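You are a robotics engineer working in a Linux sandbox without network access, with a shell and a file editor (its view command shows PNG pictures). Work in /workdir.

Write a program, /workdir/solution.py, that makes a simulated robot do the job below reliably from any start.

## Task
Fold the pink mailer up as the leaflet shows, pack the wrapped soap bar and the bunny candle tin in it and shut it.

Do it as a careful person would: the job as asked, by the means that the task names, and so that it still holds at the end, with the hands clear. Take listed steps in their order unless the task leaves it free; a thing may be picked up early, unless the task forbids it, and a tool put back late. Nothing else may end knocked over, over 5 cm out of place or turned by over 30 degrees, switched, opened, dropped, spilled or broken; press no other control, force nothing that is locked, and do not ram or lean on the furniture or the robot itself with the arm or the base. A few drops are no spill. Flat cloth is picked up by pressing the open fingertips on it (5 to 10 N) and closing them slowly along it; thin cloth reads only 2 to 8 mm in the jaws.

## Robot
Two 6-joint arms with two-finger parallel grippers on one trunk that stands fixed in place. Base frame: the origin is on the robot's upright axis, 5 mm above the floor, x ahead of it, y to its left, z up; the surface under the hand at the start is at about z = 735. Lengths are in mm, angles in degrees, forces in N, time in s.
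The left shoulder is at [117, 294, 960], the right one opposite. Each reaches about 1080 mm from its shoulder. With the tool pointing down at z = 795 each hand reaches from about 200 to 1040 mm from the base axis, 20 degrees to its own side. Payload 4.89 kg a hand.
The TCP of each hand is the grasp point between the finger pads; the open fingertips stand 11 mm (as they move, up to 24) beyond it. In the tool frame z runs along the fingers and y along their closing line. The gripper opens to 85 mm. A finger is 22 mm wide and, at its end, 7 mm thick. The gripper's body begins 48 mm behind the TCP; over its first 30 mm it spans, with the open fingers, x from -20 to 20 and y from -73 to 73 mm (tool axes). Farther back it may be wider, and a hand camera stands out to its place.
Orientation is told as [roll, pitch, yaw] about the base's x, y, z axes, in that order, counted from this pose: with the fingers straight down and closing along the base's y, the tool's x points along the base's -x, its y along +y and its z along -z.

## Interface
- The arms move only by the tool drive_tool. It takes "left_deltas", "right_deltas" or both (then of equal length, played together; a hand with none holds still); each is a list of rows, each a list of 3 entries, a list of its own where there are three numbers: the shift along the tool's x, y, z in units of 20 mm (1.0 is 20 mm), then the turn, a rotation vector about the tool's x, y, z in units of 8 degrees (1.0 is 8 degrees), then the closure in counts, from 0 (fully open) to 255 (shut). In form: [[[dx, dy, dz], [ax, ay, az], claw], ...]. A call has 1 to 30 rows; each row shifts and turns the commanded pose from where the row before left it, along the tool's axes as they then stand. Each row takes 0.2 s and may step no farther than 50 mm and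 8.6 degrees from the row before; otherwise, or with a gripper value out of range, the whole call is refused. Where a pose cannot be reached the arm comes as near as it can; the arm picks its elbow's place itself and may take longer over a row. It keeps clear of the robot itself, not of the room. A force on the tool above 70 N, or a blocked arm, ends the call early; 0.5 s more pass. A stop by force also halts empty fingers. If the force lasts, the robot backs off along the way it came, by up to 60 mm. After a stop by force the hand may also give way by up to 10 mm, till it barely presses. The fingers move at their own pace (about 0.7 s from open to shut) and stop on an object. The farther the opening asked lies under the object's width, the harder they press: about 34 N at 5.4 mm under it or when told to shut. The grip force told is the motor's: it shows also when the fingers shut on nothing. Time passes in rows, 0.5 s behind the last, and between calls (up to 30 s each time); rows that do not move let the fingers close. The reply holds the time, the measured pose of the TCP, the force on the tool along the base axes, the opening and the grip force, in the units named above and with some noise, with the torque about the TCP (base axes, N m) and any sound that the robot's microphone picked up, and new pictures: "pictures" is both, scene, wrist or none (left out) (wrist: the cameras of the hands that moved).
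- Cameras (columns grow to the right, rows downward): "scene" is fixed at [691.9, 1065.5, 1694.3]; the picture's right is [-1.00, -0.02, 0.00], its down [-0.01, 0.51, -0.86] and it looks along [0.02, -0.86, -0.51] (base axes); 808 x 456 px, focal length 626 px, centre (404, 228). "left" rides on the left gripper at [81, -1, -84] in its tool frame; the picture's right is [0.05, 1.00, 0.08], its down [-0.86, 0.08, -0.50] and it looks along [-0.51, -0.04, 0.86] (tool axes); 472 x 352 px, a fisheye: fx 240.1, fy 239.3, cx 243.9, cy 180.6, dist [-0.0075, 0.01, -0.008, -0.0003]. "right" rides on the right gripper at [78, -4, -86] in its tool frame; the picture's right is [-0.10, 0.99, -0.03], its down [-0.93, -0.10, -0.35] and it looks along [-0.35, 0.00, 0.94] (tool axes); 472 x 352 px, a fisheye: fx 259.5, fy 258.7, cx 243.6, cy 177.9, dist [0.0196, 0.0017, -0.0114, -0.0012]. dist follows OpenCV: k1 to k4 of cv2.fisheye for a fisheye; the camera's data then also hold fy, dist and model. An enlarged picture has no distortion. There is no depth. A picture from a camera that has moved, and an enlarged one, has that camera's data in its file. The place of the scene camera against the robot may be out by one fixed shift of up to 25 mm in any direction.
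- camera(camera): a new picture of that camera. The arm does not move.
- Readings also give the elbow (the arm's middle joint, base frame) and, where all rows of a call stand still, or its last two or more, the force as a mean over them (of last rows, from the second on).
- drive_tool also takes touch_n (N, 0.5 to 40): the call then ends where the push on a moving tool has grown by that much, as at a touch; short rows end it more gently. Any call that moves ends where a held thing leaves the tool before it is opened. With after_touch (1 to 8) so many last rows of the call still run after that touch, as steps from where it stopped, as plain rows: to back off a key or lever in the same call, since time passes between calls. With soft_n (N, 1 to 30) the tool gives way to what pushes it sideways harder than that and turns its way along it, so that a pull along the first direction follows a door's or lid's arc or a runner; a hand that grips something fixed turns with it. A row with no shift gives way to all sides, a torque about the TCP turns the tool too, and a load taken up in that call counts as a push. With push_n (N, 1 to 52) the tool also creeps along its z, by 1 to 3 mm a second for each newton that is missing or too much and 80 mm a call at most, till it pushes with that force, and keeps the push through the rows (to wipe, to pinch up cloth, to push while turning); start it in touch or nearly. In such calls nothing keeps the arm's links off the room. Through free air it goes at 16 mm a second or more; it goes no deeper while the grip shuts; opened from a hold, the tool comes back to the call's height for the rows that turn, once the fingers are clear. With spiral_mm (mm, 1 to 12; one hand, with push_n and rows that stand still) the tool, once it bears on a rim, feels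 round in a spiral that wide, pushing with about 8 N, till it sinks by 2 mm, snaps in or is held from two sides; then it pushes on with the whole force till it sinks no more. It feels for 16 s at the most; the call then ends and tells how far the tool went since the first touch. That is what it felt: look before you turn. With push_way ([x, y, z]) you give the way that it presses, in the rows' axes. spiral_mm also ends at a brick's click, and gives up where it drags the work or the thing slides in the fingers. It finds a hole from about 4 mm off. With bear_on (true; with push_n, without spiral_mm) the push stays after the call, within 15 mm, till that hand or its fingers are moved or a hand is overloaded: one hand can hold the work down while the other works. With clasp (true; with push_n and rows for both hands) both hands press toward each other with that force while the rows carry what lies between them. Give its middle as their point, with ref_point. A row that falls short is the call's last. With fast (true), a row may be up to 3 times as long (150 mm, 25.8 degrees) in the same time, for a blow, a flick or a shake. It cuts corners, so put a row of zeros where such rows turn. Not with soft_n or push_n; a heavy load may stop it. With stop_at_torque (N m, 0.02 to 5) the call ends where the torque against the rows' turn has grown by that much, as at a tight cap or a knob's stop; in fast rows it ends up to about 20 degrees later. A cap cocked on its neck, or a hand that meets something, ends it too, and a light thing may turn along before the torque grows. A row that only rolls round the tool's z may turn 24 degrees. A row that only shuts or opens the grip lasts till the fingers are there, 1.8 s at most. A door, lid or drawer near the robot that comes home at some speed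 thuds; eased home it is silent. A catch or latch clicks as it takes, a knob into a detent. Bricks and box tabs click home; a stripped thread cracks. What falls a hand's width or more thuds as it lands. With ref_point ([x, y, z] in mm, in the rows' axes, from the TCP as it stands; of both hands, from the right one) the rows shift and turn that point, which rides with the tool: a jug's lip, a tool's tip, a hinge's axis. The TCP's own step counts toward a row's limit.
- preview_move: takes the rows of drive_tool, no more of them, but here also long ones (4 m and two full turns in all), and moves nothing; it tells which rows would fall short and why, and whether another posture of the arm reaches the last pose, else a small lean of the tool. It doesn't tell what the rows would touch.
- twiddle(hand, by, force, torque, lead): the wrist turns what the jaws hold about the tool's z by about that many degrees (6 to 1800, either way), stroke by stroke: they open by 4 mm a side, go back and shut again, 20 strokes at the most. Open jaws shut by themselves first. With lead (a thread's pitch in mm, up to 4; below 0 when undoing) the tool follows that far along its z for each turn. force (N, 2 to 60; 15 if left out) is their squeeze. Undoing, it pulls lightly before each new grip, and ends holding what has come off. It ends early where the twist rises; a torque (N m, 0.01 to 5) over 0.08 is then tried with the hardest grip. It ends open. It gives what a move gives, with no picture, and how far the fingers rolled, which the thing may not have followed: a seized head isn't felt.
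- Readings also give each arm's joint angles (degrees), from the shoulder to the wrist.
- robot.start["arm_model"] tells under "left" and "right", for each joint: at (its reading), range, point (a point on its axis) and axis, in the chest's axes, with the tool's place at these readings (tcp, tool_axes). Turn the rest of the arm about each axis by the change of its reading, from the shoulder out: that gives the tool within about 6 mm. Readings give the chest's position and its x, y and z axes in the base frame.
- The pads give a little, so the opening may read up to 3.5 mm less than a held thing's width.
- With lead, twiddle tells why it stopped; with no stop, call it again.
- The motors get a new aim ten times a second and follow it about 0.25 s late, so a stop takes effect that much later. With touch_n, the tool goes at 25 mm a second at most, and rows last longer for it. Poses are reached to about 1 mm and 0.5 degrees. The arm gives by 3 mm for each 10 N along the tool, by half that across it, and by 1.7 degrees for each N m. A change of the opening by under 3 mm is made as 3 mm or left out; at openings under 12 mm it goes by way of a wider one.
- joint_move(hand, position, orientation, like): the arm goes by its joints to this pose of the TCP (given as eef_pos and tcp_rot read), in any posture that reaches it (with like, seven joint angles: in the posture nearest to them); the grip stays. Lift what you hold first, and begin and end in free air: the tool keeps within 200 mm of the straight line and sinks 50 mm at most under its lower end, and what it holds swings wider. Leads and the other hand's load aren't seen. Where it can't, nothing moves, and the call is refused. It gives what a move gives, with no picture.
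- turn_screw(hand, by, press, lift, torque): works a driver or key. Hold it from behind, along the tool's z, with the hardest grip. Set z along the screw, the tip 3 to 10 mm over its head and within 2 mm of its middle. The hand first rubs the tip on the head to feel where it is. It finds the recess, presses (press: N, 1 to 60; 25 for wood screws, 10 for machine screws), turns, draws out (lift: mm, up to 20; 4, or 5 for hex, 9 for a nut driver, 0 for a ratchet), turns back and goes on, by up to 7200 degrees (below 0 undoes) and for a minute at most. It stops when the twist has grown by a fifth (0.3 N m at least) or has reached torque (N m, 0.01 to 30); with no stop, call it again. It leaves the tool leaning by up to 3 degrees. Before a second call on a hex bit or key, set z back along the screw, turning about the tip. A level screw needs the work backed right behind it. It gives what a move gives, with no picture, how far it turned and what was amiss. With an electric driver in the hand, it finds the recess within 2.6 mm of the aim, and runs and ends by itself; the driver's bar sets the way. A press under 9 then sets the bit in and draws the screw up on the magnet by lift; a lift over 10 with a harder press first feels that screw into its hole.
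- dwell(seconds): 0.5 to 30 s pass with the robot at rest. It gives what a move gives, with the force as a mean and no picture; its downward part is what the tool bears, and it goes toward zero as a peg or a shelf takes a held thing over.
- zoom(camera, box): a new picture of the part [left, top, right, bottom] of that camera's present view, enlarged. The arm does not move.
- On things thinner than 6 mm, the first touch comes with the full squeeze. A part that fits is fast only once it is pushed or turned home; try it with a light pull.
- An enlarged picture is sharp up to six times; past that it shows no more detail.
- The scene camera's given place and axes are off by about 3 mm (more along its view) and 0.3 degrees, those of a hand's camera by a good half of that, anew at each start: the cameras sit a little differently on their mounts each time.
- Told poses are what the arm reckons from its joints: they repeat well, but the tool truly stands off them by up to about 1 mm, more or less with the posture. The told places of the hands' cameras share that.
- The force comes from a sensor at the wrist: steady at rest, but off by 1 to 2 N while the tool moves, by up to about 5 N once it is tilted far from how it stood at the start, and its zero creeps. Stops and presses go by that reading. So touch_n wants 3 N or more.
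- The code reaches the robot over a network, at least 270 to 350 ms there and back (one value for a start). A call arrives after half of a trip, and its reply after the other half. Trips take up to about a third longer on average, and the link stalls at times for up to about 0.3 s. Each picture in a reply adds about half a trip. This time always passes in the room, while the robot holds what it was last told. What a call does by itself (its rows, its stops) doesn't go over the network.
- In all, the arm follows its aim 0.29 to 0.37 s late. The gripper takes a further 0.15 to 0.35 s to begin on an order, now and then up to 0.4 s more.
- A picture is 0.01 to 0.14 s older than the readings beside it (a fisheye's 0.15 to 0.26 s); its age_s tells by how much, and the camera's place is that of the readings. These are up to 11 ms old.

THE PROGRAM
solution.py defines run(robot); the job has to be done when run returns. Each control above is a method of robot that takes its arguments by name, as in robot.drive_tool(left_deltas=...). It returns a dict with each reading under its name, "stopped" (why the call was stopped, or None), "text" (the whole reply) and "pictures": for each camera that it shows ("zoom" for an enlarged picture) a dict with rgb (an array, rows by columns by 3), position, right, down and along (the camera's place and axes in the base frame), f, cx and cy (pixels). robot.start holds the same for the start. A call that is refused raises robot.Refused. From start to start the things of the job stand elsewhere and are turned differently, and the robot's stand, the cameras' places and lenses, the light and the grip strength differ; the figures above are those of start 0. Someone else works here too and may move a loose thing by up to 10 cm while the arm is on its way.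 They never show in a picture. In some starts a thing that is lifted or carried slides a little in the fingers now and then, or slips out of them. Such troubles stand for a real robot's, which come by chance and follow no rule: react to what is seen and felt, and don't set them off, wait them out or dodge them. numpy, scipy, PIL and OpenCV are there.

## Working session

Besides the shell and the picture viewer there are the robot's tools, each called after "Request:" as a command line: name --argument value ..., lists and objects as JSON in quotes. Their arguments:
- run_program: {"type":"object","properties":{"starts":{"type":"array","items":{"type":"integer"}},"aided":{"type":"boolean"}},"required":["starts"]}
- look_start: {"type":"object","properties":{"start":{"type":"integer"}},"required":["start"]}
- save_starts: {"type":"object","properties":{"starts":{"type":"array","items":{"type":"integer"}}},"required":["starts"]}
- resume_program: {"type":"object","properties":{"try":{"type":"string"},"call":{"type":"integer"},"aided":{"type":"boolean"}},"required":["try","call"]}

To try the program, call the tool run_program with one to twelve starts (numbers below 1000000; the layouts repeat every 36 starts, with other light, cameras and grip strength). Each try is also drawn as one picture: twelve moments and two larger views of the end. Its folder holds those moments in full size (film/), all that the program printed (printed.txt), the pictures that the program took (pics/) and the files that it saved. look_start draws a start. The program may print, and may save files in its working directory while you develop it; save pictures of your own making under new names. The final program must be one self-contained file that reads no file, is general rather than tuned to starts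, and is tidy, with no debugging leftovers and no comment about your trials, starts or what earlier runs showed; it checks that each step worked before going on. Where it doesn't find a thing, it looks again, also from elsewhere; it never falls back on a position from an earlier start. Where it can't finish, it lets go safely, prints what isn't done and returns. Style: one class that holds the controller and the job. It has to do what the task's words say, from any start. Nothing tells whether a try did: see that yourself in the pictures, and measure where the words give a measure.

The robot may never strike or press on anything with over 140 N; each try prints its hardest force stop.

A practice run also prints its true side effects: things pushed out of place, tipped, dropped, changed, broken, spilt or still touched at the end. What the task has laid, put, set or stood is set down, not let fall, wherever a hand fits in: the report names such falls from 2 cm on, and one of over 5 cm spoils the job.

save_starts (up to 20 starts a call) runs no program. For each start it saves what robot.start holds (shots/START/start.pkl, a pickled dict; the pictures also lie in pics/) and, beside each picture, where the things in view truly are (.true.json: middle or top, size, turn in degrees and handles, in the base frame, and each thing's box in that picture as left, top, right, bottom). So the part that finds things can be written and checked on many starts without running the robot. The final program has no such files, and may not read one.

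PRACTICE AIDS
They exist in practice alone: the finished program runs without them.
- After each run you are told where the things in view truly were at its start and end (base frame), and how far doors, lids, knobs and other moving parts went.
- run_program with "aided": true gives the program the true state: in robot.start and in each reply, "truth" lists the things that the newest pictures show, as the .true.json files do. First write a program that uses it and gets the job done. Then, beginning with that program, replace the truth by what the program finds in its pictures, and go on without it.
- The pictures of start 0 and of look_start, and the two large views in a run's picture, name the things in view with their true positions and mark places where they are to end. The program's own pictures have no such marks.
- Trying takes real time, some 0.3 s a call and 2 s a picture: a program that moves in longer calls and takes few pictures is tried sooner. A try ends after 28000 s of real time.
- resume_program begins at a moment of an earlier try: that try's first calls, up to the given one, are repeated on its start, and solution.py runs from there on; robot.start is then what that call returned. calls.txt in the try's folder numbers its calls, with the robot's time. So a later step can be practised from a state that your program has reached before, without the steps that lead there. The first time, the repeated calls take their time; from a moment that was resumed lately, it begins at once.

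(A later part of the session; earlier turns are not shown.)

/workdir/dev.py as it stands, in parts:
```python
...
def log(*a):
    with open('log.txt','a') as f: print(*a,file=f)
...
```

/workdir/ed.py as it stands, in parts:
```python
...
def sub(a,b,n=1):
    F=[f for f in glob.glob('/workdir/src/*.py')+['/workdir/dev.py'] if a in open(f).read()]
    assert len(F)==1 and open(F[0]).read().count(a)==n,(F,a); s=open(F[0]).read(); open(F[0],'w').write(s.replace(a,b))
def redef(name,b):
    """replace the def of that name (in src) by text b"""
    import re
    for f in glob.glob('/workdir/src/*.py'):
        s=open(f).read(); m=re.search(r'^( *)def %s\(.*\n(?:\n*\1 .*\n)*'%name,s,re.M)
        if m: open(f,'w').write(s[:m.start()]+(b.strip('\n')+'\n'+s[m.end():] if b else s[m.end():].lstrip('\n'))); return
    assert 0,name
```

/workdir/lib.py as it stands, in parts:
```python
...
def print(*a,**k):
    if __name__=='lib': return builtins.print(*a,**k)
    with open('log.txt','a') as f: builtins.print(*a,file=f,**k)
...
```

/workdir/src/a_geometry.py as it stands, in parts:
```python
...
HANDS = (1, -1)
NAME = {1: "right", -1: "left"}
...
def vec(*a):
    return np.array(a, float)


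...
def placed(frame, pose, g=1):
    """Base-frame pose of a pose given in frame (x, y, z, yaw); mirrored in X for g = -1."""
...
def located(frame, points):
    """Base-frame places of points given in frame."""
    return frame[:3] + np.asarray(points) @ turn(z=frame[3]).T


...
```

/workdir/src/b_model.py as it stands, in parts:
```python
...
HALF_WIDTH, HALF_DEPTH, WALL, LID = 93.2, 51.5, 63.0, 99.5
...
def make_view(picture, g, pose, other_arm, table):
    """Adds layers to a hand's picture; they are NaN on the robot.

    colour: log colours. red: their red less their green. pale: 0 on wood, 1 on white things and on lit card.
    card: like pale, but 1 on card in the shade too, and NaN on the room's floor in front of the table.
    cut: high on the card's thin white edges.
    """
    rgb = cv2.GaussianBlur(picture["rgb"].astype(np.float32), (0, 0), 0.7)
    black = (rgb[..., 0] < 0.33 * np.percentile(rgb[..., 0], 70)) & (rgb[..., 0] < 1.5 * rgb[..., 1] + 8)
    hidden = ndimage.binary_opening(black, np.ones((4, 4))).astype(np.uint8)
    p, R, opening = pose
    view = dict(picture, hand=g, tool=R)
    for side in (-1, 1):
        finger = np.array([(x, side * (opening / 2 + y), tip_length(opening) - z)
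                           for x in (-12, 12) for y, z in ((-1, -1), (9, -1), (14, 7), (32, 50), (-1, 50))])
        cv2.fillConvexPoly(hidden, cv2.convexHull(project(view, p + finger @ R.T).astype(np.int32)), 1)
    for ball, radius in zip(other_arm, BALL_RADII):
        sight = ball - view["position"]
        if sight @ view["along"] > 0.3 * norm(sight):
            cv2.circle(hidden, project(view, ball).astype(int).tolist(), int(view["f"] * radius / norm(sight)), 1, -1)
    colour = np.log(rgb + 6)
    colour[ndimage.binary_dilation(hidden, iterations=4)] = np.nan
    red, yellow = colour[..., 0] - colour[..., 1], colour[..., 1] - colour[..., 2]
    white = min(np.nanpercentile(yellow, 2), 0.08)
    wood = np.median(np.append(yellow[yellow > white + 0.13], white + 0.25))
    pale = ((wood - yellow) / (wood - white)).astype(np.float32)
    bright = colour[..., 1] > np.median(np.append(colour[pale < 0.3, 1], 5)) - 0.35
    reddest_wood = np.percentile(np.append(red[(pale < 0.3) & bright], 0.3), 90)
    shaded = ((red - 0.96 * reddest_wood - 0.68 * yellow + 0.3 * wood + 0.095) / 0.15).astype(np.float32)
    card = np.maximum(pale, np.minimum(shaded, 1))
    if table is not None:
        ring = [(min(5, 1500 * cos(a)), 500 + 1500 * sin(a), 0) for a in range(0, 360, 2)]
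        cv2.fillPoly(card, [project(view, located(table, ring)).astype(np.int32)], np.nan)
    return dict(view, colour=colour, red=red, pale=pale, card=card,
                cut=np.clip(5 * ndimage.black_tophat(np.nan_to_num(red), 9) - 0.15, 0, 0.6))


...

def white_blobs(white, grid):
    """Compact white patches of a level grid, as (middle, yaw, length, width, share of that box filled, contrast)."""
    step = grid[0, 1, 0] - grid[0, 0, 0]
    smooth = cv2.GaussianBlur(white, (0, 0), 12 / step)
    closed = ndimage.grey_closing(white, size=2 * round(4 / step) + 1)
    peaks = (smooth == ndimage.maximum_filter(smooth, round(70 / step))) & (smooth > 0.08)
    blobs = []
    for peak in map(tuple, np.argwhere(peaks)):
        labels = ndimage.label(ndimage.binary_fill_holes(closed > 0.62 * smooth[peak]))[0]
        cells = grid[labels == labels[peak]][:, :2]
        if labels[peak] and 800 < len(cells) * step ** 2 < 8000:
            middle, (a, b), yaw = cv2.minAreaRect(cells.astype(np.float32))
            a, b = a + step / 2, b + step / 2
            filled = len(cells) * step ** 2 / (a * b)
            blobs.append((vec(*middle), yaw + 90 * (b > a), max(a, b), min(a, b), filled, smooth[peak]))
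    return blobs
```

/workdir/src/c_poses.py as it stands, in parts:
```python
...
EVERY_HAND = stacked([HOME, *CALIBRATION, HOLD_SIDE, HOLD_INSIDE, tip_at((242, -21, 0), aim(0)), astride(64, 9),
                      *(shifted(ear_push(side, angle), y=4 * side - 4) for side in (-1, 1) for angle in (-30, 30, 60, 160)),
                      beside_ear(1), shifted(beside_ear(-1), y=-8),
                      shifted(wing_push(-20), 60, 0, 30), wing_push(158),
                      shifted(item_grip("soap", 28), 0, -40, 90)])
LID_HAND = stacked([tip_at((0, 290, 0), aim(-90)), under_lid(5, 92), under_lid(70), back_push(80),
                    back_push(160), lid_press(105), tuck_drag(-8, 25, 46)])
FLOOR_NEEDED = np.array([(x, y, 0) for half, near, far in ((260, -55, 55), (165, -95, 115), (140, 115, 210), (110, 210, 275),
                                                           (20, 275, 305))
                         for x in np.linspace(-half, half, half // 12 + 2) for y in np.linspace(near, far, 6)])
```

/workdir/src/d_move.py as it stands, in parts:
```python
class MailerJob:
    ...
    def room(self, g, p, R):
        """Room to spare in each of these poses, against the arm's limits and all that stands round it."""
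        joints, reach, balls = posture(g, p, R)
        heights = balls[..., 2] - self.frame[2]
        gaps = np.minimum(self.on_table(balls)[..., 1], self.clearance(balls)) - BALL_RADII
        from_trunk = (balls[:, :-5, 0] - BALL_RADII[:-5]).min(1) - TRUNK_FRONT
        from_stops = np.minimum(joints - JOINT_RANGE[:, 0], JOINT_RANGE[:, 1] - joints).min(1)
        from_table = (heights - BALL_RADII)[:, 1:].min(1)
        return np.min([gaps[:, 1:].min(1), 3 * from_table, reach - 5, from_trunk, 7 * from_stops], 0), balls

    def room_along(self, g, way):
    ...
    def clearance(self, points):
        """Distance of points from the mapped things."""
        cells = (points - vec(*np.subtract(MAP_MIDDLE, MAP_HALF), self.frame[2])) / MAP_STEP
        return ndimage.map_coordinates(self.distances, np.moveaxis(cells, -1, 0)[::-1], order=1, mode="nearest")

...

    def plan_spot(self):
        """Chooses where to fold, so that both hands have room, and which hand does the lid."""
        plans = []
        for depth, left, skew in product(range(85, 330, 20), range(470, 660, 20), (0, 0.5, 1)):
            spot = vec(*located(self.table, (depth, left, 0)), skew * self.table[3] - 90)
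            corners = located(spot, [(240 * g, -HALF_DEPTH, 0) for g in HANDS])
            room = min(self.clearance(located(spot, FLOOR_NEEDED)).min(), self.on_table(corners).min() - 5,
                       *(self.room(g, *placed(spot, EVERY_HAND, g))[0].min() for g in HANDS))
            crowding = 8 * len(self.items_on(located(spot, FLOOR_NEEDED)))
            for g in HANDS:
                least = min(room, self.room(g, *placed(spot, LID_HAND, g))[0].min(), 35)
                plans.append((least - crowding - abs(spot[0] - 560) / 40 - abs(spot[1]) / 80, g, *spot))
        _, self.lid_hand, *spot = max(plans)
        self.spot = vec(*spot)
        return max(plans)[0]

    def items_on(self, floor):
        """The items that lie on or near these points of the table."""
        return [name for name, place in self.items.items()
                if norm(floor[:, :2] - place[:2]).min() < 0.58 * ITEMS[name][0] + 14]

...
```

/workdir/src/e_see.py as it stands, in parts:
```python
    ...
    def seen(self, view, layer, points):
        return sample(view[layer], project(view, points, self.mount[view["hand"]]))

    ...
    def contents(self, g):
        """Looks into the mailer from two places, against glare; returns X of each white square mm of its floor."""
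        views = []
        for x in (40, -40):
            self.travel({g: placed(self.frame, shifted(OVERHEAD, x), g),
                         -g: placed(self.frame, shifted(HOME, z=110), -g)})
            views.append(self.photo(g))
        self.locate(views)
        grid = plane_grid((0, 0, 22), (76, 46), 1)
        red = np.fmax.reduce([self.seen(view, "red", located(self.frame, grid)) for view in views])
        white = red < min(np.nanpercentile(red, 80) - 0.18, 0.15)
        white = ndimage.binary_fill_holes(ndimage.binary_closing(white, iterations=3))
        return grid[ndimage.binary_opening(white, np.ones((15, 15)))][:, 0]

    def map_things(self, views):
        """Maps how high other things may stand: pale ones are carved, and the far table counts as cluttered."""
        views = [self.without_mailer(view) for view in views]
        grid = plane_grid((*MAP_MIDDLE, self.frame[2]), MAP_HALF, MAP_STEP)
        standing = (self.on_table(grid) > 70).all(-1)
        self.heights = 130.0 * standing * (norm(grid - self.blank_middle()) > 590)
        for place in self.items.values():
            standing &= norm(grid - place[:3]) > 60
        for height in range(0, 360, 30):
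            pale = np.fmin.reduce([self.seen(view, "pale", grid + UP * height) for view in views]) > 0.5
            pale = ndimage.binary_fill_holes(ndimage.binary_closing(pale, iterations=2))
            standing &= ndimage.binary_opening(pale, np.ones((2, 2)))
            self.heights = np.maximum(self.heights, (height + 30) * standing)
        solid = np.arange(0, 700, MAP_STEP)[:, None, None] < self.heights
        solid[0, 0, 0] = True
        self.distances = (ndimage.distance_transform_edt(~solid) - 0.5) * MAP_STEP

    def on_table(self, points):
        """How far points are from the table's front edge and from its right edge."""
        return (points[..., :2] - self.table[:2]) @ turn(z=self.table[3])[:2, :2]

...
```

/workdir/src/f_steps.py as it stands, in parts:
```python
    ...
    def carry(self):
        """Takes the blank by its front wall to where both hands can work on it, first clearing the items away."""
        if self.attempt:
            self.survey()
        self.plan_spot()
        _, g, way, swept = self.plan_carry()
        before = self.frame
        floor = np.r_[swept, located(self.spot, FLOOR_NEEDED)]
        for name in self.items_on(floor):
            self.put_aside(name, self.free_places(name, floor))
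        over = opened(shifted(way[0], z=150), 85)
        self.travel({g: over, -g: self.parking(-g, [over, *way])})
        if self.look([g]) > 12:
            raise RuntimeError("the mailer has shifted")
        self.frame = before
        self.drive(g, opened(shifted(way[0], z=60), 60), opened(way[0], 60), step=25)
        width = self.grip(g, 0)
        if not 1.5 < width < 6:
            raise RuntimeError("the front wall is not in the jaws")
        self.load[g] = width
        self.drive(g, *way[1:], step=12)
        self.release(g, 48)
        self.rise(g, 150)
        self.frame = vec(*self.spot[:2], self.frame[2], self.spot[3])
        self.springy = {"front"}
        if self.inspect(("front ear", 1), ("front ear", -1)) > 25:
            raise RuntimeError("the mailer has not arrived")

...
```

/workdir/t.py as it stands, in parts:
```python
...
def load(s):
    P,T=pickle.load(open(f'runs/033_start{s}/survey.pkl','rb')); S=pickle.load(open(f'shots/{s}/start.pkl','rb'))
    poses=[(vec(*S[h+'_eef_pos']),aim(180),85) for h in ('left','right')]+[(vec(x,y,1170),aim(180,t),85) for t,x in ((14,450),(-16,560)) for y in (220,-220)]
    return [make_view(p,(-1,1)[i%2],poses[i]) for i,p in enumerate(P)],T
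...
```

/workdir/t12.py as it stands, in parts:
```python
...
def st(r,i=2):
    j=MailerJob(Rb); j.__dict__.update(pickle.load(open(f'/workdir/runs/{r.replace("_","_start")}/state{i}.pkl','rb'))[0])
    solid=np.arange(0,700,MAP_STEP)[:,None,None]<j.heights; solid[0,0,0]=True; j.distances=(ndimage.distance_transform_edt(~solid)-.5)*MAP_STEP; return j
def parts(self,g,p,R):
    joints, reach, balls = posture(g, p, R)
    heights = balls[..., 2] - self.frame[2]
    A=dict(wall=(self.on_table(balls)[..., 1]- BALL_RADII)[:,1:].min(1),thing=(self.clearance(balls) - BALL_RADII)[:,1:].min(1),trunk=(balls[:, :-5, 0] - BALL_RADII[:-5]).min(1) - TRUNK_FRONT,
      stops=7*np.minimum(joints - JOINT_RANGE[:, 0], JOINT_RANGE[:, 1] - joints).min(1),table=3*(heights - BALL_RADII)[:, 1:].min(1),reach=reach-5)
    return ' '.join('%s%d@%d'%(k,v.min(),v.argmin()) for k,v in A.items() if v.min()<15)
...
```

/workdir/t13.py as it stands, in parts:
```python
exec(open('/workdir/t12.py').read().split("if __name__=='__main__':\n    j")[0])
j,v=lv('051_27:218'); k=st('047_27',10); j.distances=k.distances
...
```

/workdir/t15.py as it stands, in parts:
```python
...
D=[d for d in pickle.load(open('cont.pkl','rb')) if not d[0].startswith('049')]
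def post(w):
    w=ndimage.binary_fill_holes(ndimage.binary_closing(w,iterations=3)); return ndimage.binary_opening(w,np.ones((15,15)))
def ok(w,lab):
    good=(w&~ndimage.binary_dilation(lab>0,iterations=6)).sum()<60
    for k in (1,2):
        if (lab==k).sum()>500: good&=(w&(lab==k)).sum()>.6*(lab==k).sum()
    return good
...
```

```bash
cd /workdir && export OMP_NUM_THREADS=1 OPENBLAS_NUM_THREADS=1 && cat > t16.py <<'E'
exec(open('t15.py').read().split('def f0')[0])
from scipy import fft
def mk(a,e,mode):
    def f(col,lid):
        out=[]
        for w in (a*col[...,1]-col[...,0]):
            w=cv2.GaussianBlur(w,(0,0),1)
            if mode=='row':
                d=np.gradient(w,axis=1); r=np.cumsum(d*(np.abs(d)>e),1); r-=np.percentile(r,10,axis=1,keepdims=True)
            elif mode=='soft':
                d=np.gradient(w,axis=1); r=np.cumsum(d-np.clip(d,-e,e),1); r-=np.percentile(r,10,axis=1,keepdims=True)
            elif mode=='between':
                s=ndimage.correlate1d(w,[-1,-1,0,0,0,0,0,1,1],axis=1)/2
                n=58
                r=np.minimum(ndimage.maximum_filter1d(s,n,axis=1,origin=n//2-1,mode='constant'),ndimage.maximum_filter1d(-s,n,axis=1,origin=-n//2,mode='constant'))
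                r=np.minimum(r*e,w-np.percentile(w,20))
            elif mode=='tex':
                s=np.abs(w-cv2.GaussianBlur(w,(0,0),4)); r=np.minimum(e*ndimage.grey_closing(ndimage.maximum_filter(s,5),21),w-np.percentile(w,20))
            out.append(r)
        return np.min(out,0)
    return f
T=np.arange(0.0,.9,.03)
if __name__=='__main__':
  for args in ((1.15,.01,'row'),(1.5,.02,'row'),(1.5,.012,'soft'),(1.15,1.5,'between'),(1.5,1.5,'between'),(1.5,1,'between'),(2,1,'between'),(1.15,8,'tex'),(1.15,5,'tex'),(1.5,6,'tex')):
    f=mk(*args)
    R=np.array([[ok(post(s>t),lab) for t in T] for s,lab in ((f(c,l),lab) for _,c,l,lab in D)])
    print(args,' '.join('%.2f:%d'%(t,n) for t,n in zip(T,(~R).sum(0)) if n<20),[D[i][0] for i in np.flatnonzero(~R[:,R.sum(0).argmax()])][:5])
E
python3 t16.py
```

```text
(1.15, 0.01, 'row') 0.09:13 0.12:3 0.15:0 0.18:0 0.21:0 0.24:0 0.27:2 0.30:4 0.33:12 []
(1.5, 0.02, 'row') 0.18:12 0.21:7 0.24:3 0.27:1 0.30:1 0.33:0 0.36:1 0.39:1 0.42:2 0.45:2 0.48:5 0.51:8 0.54:12 []
(1.5, 0.012, 'soft') 0.12:19 0.15:9 0.18:4 0.21:4 0.24:2 0.27:1 0.30:2 0.33:1 0.36:2 0.39:4 0.42:7 0.45:11 0.48:16 ['045_start5:220']
(1.15, 1.5, 'between') 0.09:8 0.12:0 0.15:0 0.18:0 0.21:0 0.24:0 0.27:1 0.30:3 0.33:10 0.36:19 []
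(1.5, 1.5, 'between') 0.15:10 0.18:3 0.21:1 0.24:0 0.27:0 0.30:0 0.33:0 0.36:0 0.39:1 0.42:1 0.45:4 0.48:5 0.51:8 0.54:14 []
(1.5, 1, 'between') 0.12:8 0.15:1 0.18:0 0.21:0 0.24:0 0.27:0 0.30:2 0.33:2 0.36:4 0.39:6 0.42:8 0.45:12 0.48:13 []
(2, 1, 'between') 0.18:15 0.21:9 0.24:3 0.27:2 0.30:1 0.33:0 0.36:0 0.39:0 0.42:2 0.45:2 0.48:4 0.51:4 0.54:4 0.57:5 0.60:6 0.63:9 0.66:12 0.69:12 0.72:12 0.75:17 []
(1.15, 8, 'tex') 0.15:15 0.18:8 0.21:3 0.24:2 0.27:2 0.30:8 0.33:15 ['046_start20:221', '047_start24:218']
(1.15, 5, 'tex') 0.12:19 0.15:15 0.18:8 0.21:3 0.24:5 0.27:13 ['045_start12:223', '046_start20:221', '047_start24:218']
(1.5, 6, 'tex') 0.21:14 0.24:11 0.27:4 0.30:3 0.33:3 0.36:2 0.39:3 0.42:4 0.45:9 0.48:14 ['046_start17:214', '046_start17:259']
```

```bash
cd /workdir && export OMP_NUM_THREADS=1 OPENBLAS_NUM_THREADS=1 && cat > t17.py <<'E'
exec(open('t16.py').read().split("if __name__")[0])
T=np.arange(0.06,.5,.02)
for args in [(a,e,'row') for a in (1.1,1.2,1.3) for e in (.009,.012,.016)]:
    f=mk(*args)
    R=np.array([[ok(post(s>t),lab) for t in T] for s,lab in ((f(c,l),lab) for _,c,l,lab in D)])
    print(args,' '.join('%.2f:%d'%(t,n) for t,n in zip(T,(~R).sum(0)) if n<10))
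E
python3 t17.py; sed -n 228,234p runs/053_start220/calls.txt | cut -c1-300; sed -n 25,32p runs/053_start224/calls.txt | cut -c1-300; sed -n 131,137p runs/053_start220/calls.txt | cut -c1-400; cat dev.py
```

```text
(1.1, 0.009, 'row') 0.08:8 0.10:5 0.12:1 0.14:0 0.16:0 0.18:0 0.20:0 0.22:0 0.24:2 0.26:2 0.28:7
(1.1, 0.012, 'row') 0.10:5 0.12:1 0.14:1 0.16:0 0.18:0 0.20:0 0.22:1 0.24:2 0.26:4
(1.1, 0.016, 'row') 0.10:7 0.12:0 0.14:0 0.16:0 0.18:0 0.20:0 0.22:2 0.24:3 0.26:8
(1.2, 0.009, 'row') 0.12:8 0.14:1 0.16:1 0.18:0 0.20:0 0.22:0 0.24:0 0.26:0 0.28:1 0.30:2 0.32:2 0.34:5 0.36:8
(1.2, 0.012, 'row') 0.12:8 0.14:2 0.16:0 0.18:0 0.20:0 0.22:0 0.24:0 0.26:1 0.28:2 0.30:2 0.32:3 0.34:7
(1.2, 0.016, 'row') 0.12:9 0.14:1 0.16:0 0.18:0 0.20:0 0.22:0 0.24:1 0.26:1 0.28:2 0.30:3 0.32:5 0.34:9
(1.3, 0.009, 'row') 0.14:6 0.16:6 0.18:4 0.20:1 0.22:0 0.24:0 0.26:0 0.28:0 0.30:0 0.32:0 0.34:1 0.36:2 0.38:2 0.40:4 0.42:9
(1.3, 0.012, 'row') 0.14:9 0.16:4 0.18:1 0.20:0 0.22:0 0.24:0 0.26:0 0.28:0 0.30:0 0.32:1 0.34:2 0.36:2 0.38:4 0.40:6
(1.3, 0.016, 'row') 0.16:4 0.18:2 0.20:0 0.22:0 0.24:0 0.26:0 0.28:1 0.30:1 0.32:2 0.34:2 0.36:3 0.38:5 0.40:9
228 630.2 s drive_tool
229 632.5 s drive_tool
230 632.8 s camera
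231 636.1 s drive_tool
232 638.6 s drive_tool
233 641.2 s drive_tool
234 643.8 s drive_tool
25 66.3 s drive_tool
26 68.3 s drive_tool
27 68.6 s camera
28 72.9 s drive_tool
29 75.5 s drive_tool
30 78.0 s drive_tool
31 80.6 s drive_tool
32 82.8 s drive_tool
131 367.9 s drive_tool
132 371.4 s drive_tool
133 374.4 s drive_tool
134 376.2 s drive_tool
135 378.3 s drive_tool
136 380.5 s drive_tool
137 382.8 s drive_tool

# ---- dev wrapper
import pickle,traceback,os,time,zlib
np.set_printoptions(precision=1,suppress=True,linewidth=220)
def log(*a):
    with open('log.txt','a') as f: print(*a,file=f)
def short(n): return n[0]+n[-1] if isinstance(n,str) else 'lr'[n[1]>0]+''.join(w[0] for w in n[0].split())
class Spy:
    def __init__(s,r): s.r=r; s.n=0; s.start=r.start; s.Refused=r.Refused; s.truth={}; s.take(r.start); s.t=0; s.said={}
    def take(s,x):
        s.fresh={t['name']:t for t in x.get('truth') or []}; s.truth.update(s.fresh); s.t=x.get('time',getattr(s,'t',0)); return x
    def __getattr__(s,n):
        def f(**k):
            s.n+=1; x=s.take(getattr(s.r,n)(**k))
            e=' | '.join(l for l in x['text'].split('\n') if l.startswith('heard'))
            if 'out of reach' in x['text']: log('     !!',[l for l in x['text'].split('\n') if 'out of reach' in l])
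            if e or (x.get('stopped') and n!='camera'): log('     !',s.n,e,(x.get('stopped') or '')[:70])
            return x
        return f
class Dev(MailerJob):
    attempt=0
    def tr(s,all=False):
        o=[]; R=s.robot
        for n,t in sorted(R.fresh.items()):
            if 'now' in t and 'mailer' in n:
                if abs(t['now']-R.said.get(n,0))>1.5 or all and abs(t['now'])>1.5: o.append(''.join(w[0] for w in n.split()[2:])+'=%.0f'%t['now']); R.said[n]=t['now']
            elif n in('pink mailer','wrapped soap bar','bunny candle tin'):
                v=vec(*t['centre'],t['yaw'],t['tilt'])
                if np.abs(v-R.said.get(n,0)).max()>1.5 or all and n[0]=='p': o.append('%s@%s y%.1f t%d'%(n[0].upper(),s.local(v[:3]),wrap(t['yaw']-s.frame[3]),t['tilt'])); R.said[n]=v
        return ' '.join(o)
    def play(s,ways,rest=0,**k):
        n=max(map(len,ways.values())); W={g:(ways.get(g,[s.pose[g]])+ways.get(g,[s.pose[g]])[-1:]*n)[:n] for g in HANDS}; w=''
        gap=arm_gap(*(posture(g,*stacked(W[g]))[2] for g in HANDS)).min()
        if gap<8: w+=' GAP%d'%gap
        if s.distances is not None:
            for g in ways:
                r=s.room(g,*stacked(W[g]))[0].min()
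                if r<0: w+=' ROOM%d'%r
        try: return super().play(ways,rest,**k)
        finally:
            B=turn(z=s.frame[3]); fn=[f for f in traceback.extract_stack() if f.name not in('play','drive','move','travel')][-1]
            log(f'#{s.robot.n} {fn.name}:{fn.lineno}',*(f'{NAME[g][0]} e{((s.measured(g)[0]-s.pose[g][0])@B).round().astype(int)} F{(s.force(g)@B).round().astype(int)} o{s.measured(g)[2]:.0f}' for g in ways),s.tr(),w)
    def photo(s,g):
        v=super().photo(g); n=s.robot.n
        pickle.dump((dict({k:x for k,x in v.items() if k not in('colour','pale')}),s.measured(g),s.measured(-g),s.state(),s.robot.truth),open(f'view{n:03d}.pkl','wb')); return v
    def scan(s,views,n):
        super().scan(views,n); log('   scan',short(n),s.folds[n])
    def fit(s,views,*a,**k):
        q=super().fit(views,*a,**k); free=s.springy
        if k.get('reach')!=(20,8): log(f'   fit#{s.robot.n} n{len(views)} q{q:.2f}',' '.join('%s:%.0f'%(short(n),s.folds[n]) for n in sorted(free,key=short)),'|',s.tr(True),*(s.mount.values() if k.get('calibrate') else ()))
        return q
    def state(s): return {k:v for k,v in s.__dict__.items() if k not in('robot','reading','distances')}
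    def steps(s):
        for i,(text,f,a) in enumerate(super().steps()):
            if FIRST<=i<LAST:
                def step(i=i,f=f,text=text):
                    log(f'== {i} {text} #{s.attempt} call {s.robot.n} t{s.robot.t:.0f} cpu{time.process_time():.0f}',s.frame)
                    if not os.path.exists(f'state{i}.pkl'): pickle.dump((s.state(),s.robot.n),open(f'state{i}.pkl','wb'))
                    try: f()
                    except Exception as e:
                        log('FAIL',i,repr(e) if isinstance(e,RuntimeError) else traceback.format_exc())
                        pickle.dump((s.state(),s.robot.n),open(f'fail{s.robot.n}.pkl','wb'))
                        if s.attempt>=RETRY: raise Quit
                        raise
                yield text,step,a
    def plan_transfer(s,*a):
        r=super().plan_transfer(*a); log('   plan',a[0],s.items[a[0]],'room%d g%d'%r[:2],unaim(r[3][1][1]),s.local(r[3][-1][0])); return r
    def plan_spot(s):
        q=super().plan_spot(); log('   spot %d'%q,s.spot,s.on_table(s.spot),s.lid_hand); return q
    def contents(s,g):
        c=super().contents(g); log('   contents',len(c),*((c.min(0),c.max(0)) if len(c) else ())); return c
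class Quit(Exception): pass
def run(robot):
    j=Dev(Spy(robot))
    if FIRST:
        d,j.robot.n=pickle.loads(zlib.decompress(STATE)); j.__dict__.update(d)
        solid=np.arange(0,700,MAP_STEP)[:,None,None]<j.heights; solid[0,0,0]=True; j.distances=(ndimage.distance_transform_edt(~solid)-.5)*MAP_STEP
    try: j.work()
    except Quit: pass
    finally: log('END t%.0f'%j.robot.t,j.tr(True))
```

```bash
cd /workdir && export OMP_NUM_THREADS=1 OPENBLAS_NUM_THREADS=1 && grep -n '"red"' src/*.py; cat ed.py; cat > e17.py <<'E'
from ed import *
sub('''    colour: log colours. red: their red less their green. pale: 0 on wood, 1 on white things and on lit card.
    card: like pale, but 1 on card in the shade too, and NaN on the room's floor in front of the table.
    cut: high on the card's thin white edges.
''','''    colour: log colours. pale: 0 on wood, 1 on white things and on lit card.
    card: like pale, but 1 on card in the shade too, and NaN on the room's floor in front of the table.
    Two more have no NaN. white: higher on white things than on card. cut: high on the card's thin white edges.
''')
sub('''    colour = np.log(rgb + 6)
''','''    colour = np.log(rgb + 6)
    view["white"] = 1.2 * colour[..., 1] - colour[..., 0]
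''')
sub("colour=colour, red=red, pale=pale","colour=colour, pale=pale")
sub('''        red = np.fmax.reduce([self.seen(view, "red", located(self.frame, grid)) for view in views])
        white = red < min(np.nanpercentile(red, 80) - 0.18, 0.15)
''','''        white = np.all([sharp_steps(self.seen(view, "white", located(self.frame, grid))) > 0.21 for view in views], 0)
''')
sub('''def white_blobs(''','''def sharp_steps(layer):
    """What is left of a layer above each row's ground level when gentle slopes, such as glare, are taken out."""
    slope = np.gradient(cv2.GaussianBlur(layer, (0, 0), 1), axis=1)
    steps = np.cumsum(np.where(np.abs(slope) > 0.01, slope, 0), 1)
    return steps - np.percentile(steps, 10, axis=1, keepdims=True)


def white_blobs(''')
sub('''        return np.min([gaps[:, 1:].min(1), 3 * from_table, reach - 5, from_trunk, 7 * from_stops], 0), balls
''','''        limits = np.min([reach - 5, from_trunk, 7 * from_stops], 0)
        return np.min([gaps[:, 1:].min(1), 3 * from_table, limits, 5 * limits], 0), balls
''')
E
python3 e17.py; cat > t18.py <<'E'
exec(open('/workdir/t12.py').read().split("\nif __name__")[0])
import time
from multiprocessing import Pool
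def one(r):
    j=st(r); t=time.time(); q=j.plan_spot(); s=j.spot; g=j.lid_hand
    return ' '.join(map(str,(r,'%d'%q,s,g,'floor%d'%j.clearance(located(s,FLOOR_NEEDED)).min(),*(NAME[h][0]+': '+parts(j,h,*placed(s,EVERY_HAND,h)) for h in HANDS),'lid:',parts(j,g,*placed(s,LID_HAND,g)),'%.1fs'%(time.time()-t))))
R=[f.split('/')[-2].replace('_start','_') for a in sys.argv[1:] for f in sorted(glob.glob(f'/workdir/runs/{a}*/state2.pkl'))]
print('\n'.join(Pool(4).map(one,R)))
E
nproc; python3 t18.py 045 046 047 048 053
```

```text
src/e_see.py:169:        red = np.fmax.reduce([self.seen(view, "red", located(self.frame, grid)) for view in views])
import glob
def sub(a,b,n=1):
    F=[f for f in glob.glob('/workdir/src/*.py')+['/workdir/dev.py'] if a in open(f).read()]
    assert len(F)==1 and open(F[0]).read().count(a)==n,(F,a); s=open(F[0]).read(); open(F[0],'w').write(s.replace(a,b))
def redef(name,b):
    """replace the def of that name (in src) by text b"""
    import re
    for f in glob.glob('/workdir/src/*.py'):
        s=open(f).read(); m=re.search(r'^( *)def %s\(.*\n(?:\n*\1 .*\n)*'%name,s,re.M)
        if m: open(f,'w').write(s[:m.start()]+(b.strip('\n')+'\n'+s[m.end():] if b else s[m.end():].lstrip('\n'))); return
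    assert 0,name
1
045_12 19 [496.2  -1.3 749.3 -84.2] 1 floor99 r:  l:  lid:  0.9s
045_13 29 [582.6 -76.7 736.5 -90. ] 1 floor127 r:  l:  lid:  0.7s
045_14 21 [485.8  14.8 733.9 -77.5] 1 floor163 r:  l:  lid:  0.9s
045_15 32 [489.1  44.4 729.5 -90. ] 1 floor84 r:  l:  lid:  1.0s
045_16 34 [565.3  29.8 736.2 -83.2] -1 floor110 r:  l:  lid:  1.1s
045_17 29 [576.4 -42.5 743.6 -90. ] 1 floor176 r:  l:  lid:  1.0s
045_19 2 [ 563.3 -199.9  746.2  -97.5] 1 floor85 r:  l: thing12@10 lid:  0.6s
045_5 32 [ 550.  -141.2  740.3  -87.5] 1 floor85 r:  l:  lid:  1.0s
046_13 28 [585.6 -71.1 736.6 -90. ] 1 floor121 r:  l:  lid:  1.1s
046_14 21 [486.4  14.4 733.9 -77.5] 1 floor163 r:  l:  lid:  1.0s
046_16 34 [565.4  30.3 736.  -83.5] -1 floor110 r:  l:  lid:  1.1s
046_17 29 [576.4 -42.5 743.7 -90. ] 1 floor176 r:  l:  lid:  1.0s
046_18 32 [ 568.  -162.1  741.7  -90. ] 1 floor128 r:  l:  lid:  0.9s
046_19 1 [ 563.6 -198.7  746.1  -97.5] 1 floor84 r:  l: thing12@10 lid:  1.0s
046_20 33 [ 559.5 -148.4  734.6  -90. ] 1 floor118 r:  l:  lid:  1.0s
046_21 8 [473.  -66.3 743.5 -83.5] 1 floor134 r: wall11@16 l: thing13@13 lid: wall11@1 1.1s
047_14 21 [486.4  14.4 733.9 -77.5] 1 floor163 r:  l:  lid:  0.9s
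047_21 8 [473.  -66.3 743.5 -83.5] 1 floor134 r: wall11@16 l: thing13@13 lid: wall11@1 0.9s
047_22 15 [605.1 109.8 738.  -90. ] -1 floor75 r:  l:  lid:  1.0s
047_23 12 [ 528.4 -148.1  735.7  -94. ] 1 floor102 r:  l:  lid:  1.0s
047_24 32 [ 576.4 -132.6  744.4  -91.8] 1 floor188 r:  l:  lid:  1.0s
047_25 19 [604.7 106.3 740.4 -90. ] -1 floor79 r:  l:  lid:  1.0s
047_26 18 [556.9 -49.8 745.9 -90.5] 1 floor119 r:  l:  lid:  1.0s
047_27 33 [555.2 -71.7 737.2 -90. ] 1 floor134 r:  l:  lid:  1.0s
048_28 23 [ 522.2 -150.1  741.5  -96.5] 1 floor80 r:  l:  lid:  1.0s
048_29 -41 [ 520.5 -154.   741.5  -98. ] 1 floor-5 r:  l: thing-31@13 lid: thing-19@1 0.9s
048_30 22 [ 534.3 -188.9  735.4 -101.5] 1 floor107 r:  l:  lid:  1.1s
048_31 8 [ 579.2 -101.6  742.   -90. ] 1 floor116 r:  l:  lid:  1.0s
048_32 13 [ 479.9 -107.3  743.5  -90. ] 1 floor103 r:  l:  lid:  1.1s
048_33 34 [543.1  -8.7 734.9 -89.2] 1 floor139 r:  l:  lid:  0.9s
048_34 33 [ 563.7 -112.8  734.   -95. ] 1 floor87 r:  l:  lid:  1.0s
048_35 34 [556.1 -23.8 731.9 -90. ] 1 floor79 r:  l:  lid:  1.1s
053_216 27 [ 553.7 -201.8  737.6 -102. ] 1 floor63 r:  l:  lid:  1.0s
053_220 9 [475.8   7.9 727.9 -76. ] 1 floor154 r:  l: thing11@12 lid:  1.1s
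053_224 32 [492.7 -36.1 746.6 -87.5] 1 floor144 r:  l:  lid:  1.0s
053_226 0 [ 516.3 -198.   743.   -90. ] 1 floor73 r: stops12@17 l:  lid:  1.1s
053_233 32 [578.7 -55.4 740.7 -90. ] 1 floor182 r:  l:  lid:  0.9s
053_235 1 [ 522.  -197.8  744.8  -97. ] 1 floor87 r: stops14@17 l: thing12@6 lid:  0.5s
053_245 -39 [ 525.8 -167.8  746.1  -90. ] 1 floor-5 r: thing7@16 l: thing-28@12 lid: thing-23@1 0.5s
053_247 12 [ 572.  -113.3  746.   -90. ] 1 floor128 r:  l:  lid:  0.8s
```

```bash
cd /workdir && export OMP_NUM_THREADS=1 OPENBLAS_NUM_THREADS=1 && cat > e18.py <<'E'
from ed import *
redef('plan_spot','''
    def plan_spot(self):
        """Where to fold, so that both hands have room, and which hand does the lid."""
        plans = []
        for depth, left, yaw in product(range(85, 330, 15), range(470, 660, 15), range(-106, -73, 4)):
            spot = vec(*located(self.table, (depth, left, 0)), yaw)
            floor = located(spot, FLOOR_NEEDED)
            corners = located(spot, [(240 * g, -HALF_DEPTH, 0) for g in HANDS])
            free = min(self.clearance(floor).min(), self.on_table(corners).min() - 5)
            room = min(free, 20 * free, *(self.room(g, *placed(spot, EVERY_HAND, g))[0].min() for g in HANDS))
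            cost = 8 * len(self.items_on(floor)) + abs(spot[0] - 560) / 40 + abs(spot[1]) / 80 + abs(yaw + 90) / 8
            for g in HANDS:
                plans.append((min(room, self.room(g, *placed(spot, LID_HAND, g))[0].min(), 35) - cost, g, spot))
        _, g, spot = max(plans, key=lambda plan: plan[0])
        return spot, g
''')
sub("        self.plan_spot()\n","        self.spot, self.lid_hand = self.plan_spot()\n")
sub("q=super().plan_spot(); log('   spot %d'%q,s.spot,s.on_table(s.spot),s.lid_hand); return q","q=super().plan_spot(); log('   spot %d'%min(s.room(g,*placed(q[0],EVERY_HAND,g))[0].min() for g in HANDS),q[0],s.on_table(q[0]),q[1]); return q")
E
python3 e18.py; sed -i 's/q=j.plan_spot(); s=j.spot; g=j.lid_hand/q=0; s,g=j.plan_spot()/' t18.py; python3 t18.py 046 047 048 053
```

```text
046_13 0 [564.3 -42.  736.6 -98. ] 1 floor97 r:  l:  lid:  4.7s
046_14 0 [485.3  19.3 733.9 -78. ] 1 floor158 r:  l:  lid:  4.4s
046_16 0 [564.3  35.2 736.  -90. ] -1 floor109 r:  l:  lid:  4.5s
046_17 0 [571.4 -42.5 743.7 -90. ] 1 floor181 r:  l:  lid:  4.3s
046_18 0 [ 568.  -162.1  741.7  -90. ] 1 floor128 r:  l:  lid:  4.8s
046_19 0 [ 558.  -203.   746.1 -106. ] 1 floor78 r:  l:  lid:  4.2s
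046_20 0 [ 559.9 -143.4  734.6  -94. ] 1 floor105 r:  l:  lid:  4.5s
046_21 0 [471.9 -56.3 743.5 -82. ] 1 floor125 r:  l: thing14@13 lid:  4.1s
047_14 0 [485.3  19.3 733.9 -78. ] 1 floor158 r:  l:  lid:  4.8s
047_21 0 [471.9 -56.3 743.5 -82. ] 1 floor125 r:  l: thing14@13 lid:  4.7s
047_22 0 [600.3  67.3 738.  -90. ] -1 floor118 r:  l:  lid:  4.7s
047_23 0 [ 524.5 -132.8  735.7 -102. ] 1 floor95 r:  l:  lid:  4.8s
047_24 0 [ 572.3 -117.4  744.4  -94. ] 1 floor194 r:  l:  lid:  4.5s
047_25 0 [585.1 102.5 740.4 -94. ] -1 floor87 r:  l:  lid:  4.8s
047_26 0 [547.2 -34.6 745.9 -94. ] 1 floor104 r:  l:  lid:  4.7s
047_27 0 [551.2 -51.5 737.2 -90. ] 1 floor139 r:  l:  lid:  4.8s
048_28 0 [ 512.8 -144.   741.5  -98. ] 1 floor77 r:  l:  lid:  4.8s
048_29 0 [ 485.8 -149.1  741.5  -94. ] 1 floor6 r: stops4@17 l: thing-31@12 lid: thing-3@1 4.7s
048_30 0 [ 545.  -211.5  735.4  -98. ] 1 floor95 r:  l:  lid:  4.8s
048_31 0 [ 609.2 -100.5  742.   -94. ] 1 floor112 r:  l:  lid:  4.6s
048_32 0 [ 599.4  -75.3  743.5 -106. ] 1 floor85 r:  l:  lid:  4.8s
048_33 0 [547.9   1.4 734.9 -90. ] 1 floor126 r:  l:  lid:  4.6s
048_34 0 [ 566.9 -133.1  734.   -90. ] 1 floor110 r:  l:  lid:  4.8s
048_35 0 [561.7 -28.1 731.9 -90. ] 1 floor83 r:  l:  lid:  4.8s
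053_216 0 [ 551.6 -211.6  737.6 -102. ] 1 floor72 r:  l:  lid:  4.6s
053_220 0 [478.3  -1.8 727.9 -74. ] 1 floor166 r:  l:  lid:  4.9s
053_224 0 [487.7 -36.5 746.6 -86. ] 1 floor154 r:  l:  lid:  5.0s
053_226 0 [ 535.8 -202.5  743.   -86. ] 1 floor68 r:  l:  lid:  4.8s
053_233 0 [573.7 -55.4 740.7 -90. ] 1 floor187 r:  l:  lid:  4.9s
053_235 0 [ 571.1 -208.8  744.8 -106. ] 1 floor71 r:  l:  lid:  4.8s
053_245 0 [ 515.3 -206.7  746.1 -102. ] 1 floor-1 r: stops3@17 l: thing-23@4 lid: thing-22@0 5.0s
053_247 0 [601.7 -92.8 746.  -94. ] 1 floor104 r:  l:  lid:  4.4s
```

```bash
cd /workdir && export OMP_NUM_THREADS=1 OPENBLAS_NUM_THREADS=1 && cat > e19.py <<'E'
from ed import *
sub("for height in range(0, 360, 30):","for height in range(0, 360, 15):")
sub("(height + 30) * standing","(height + 15) * standing")
E
python3 e19.py; python3 - <<'E'
import json,glob
for f in glob.glob('/workdir/shots/29/**/*.true.json',recursive=True)[:1]:
    for t in json.load(open(f)):
        if 'mailer' not in t['name']: print(t['name'],t['centre'],t['size'],t.get('foot_top_z'))
E
RETRY=2 ./mk
```

```text
Traceback (most recent call last):
  File "<stdin>", line 4, in <module>
TypeError: string indices must be integers, not 'str'
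```

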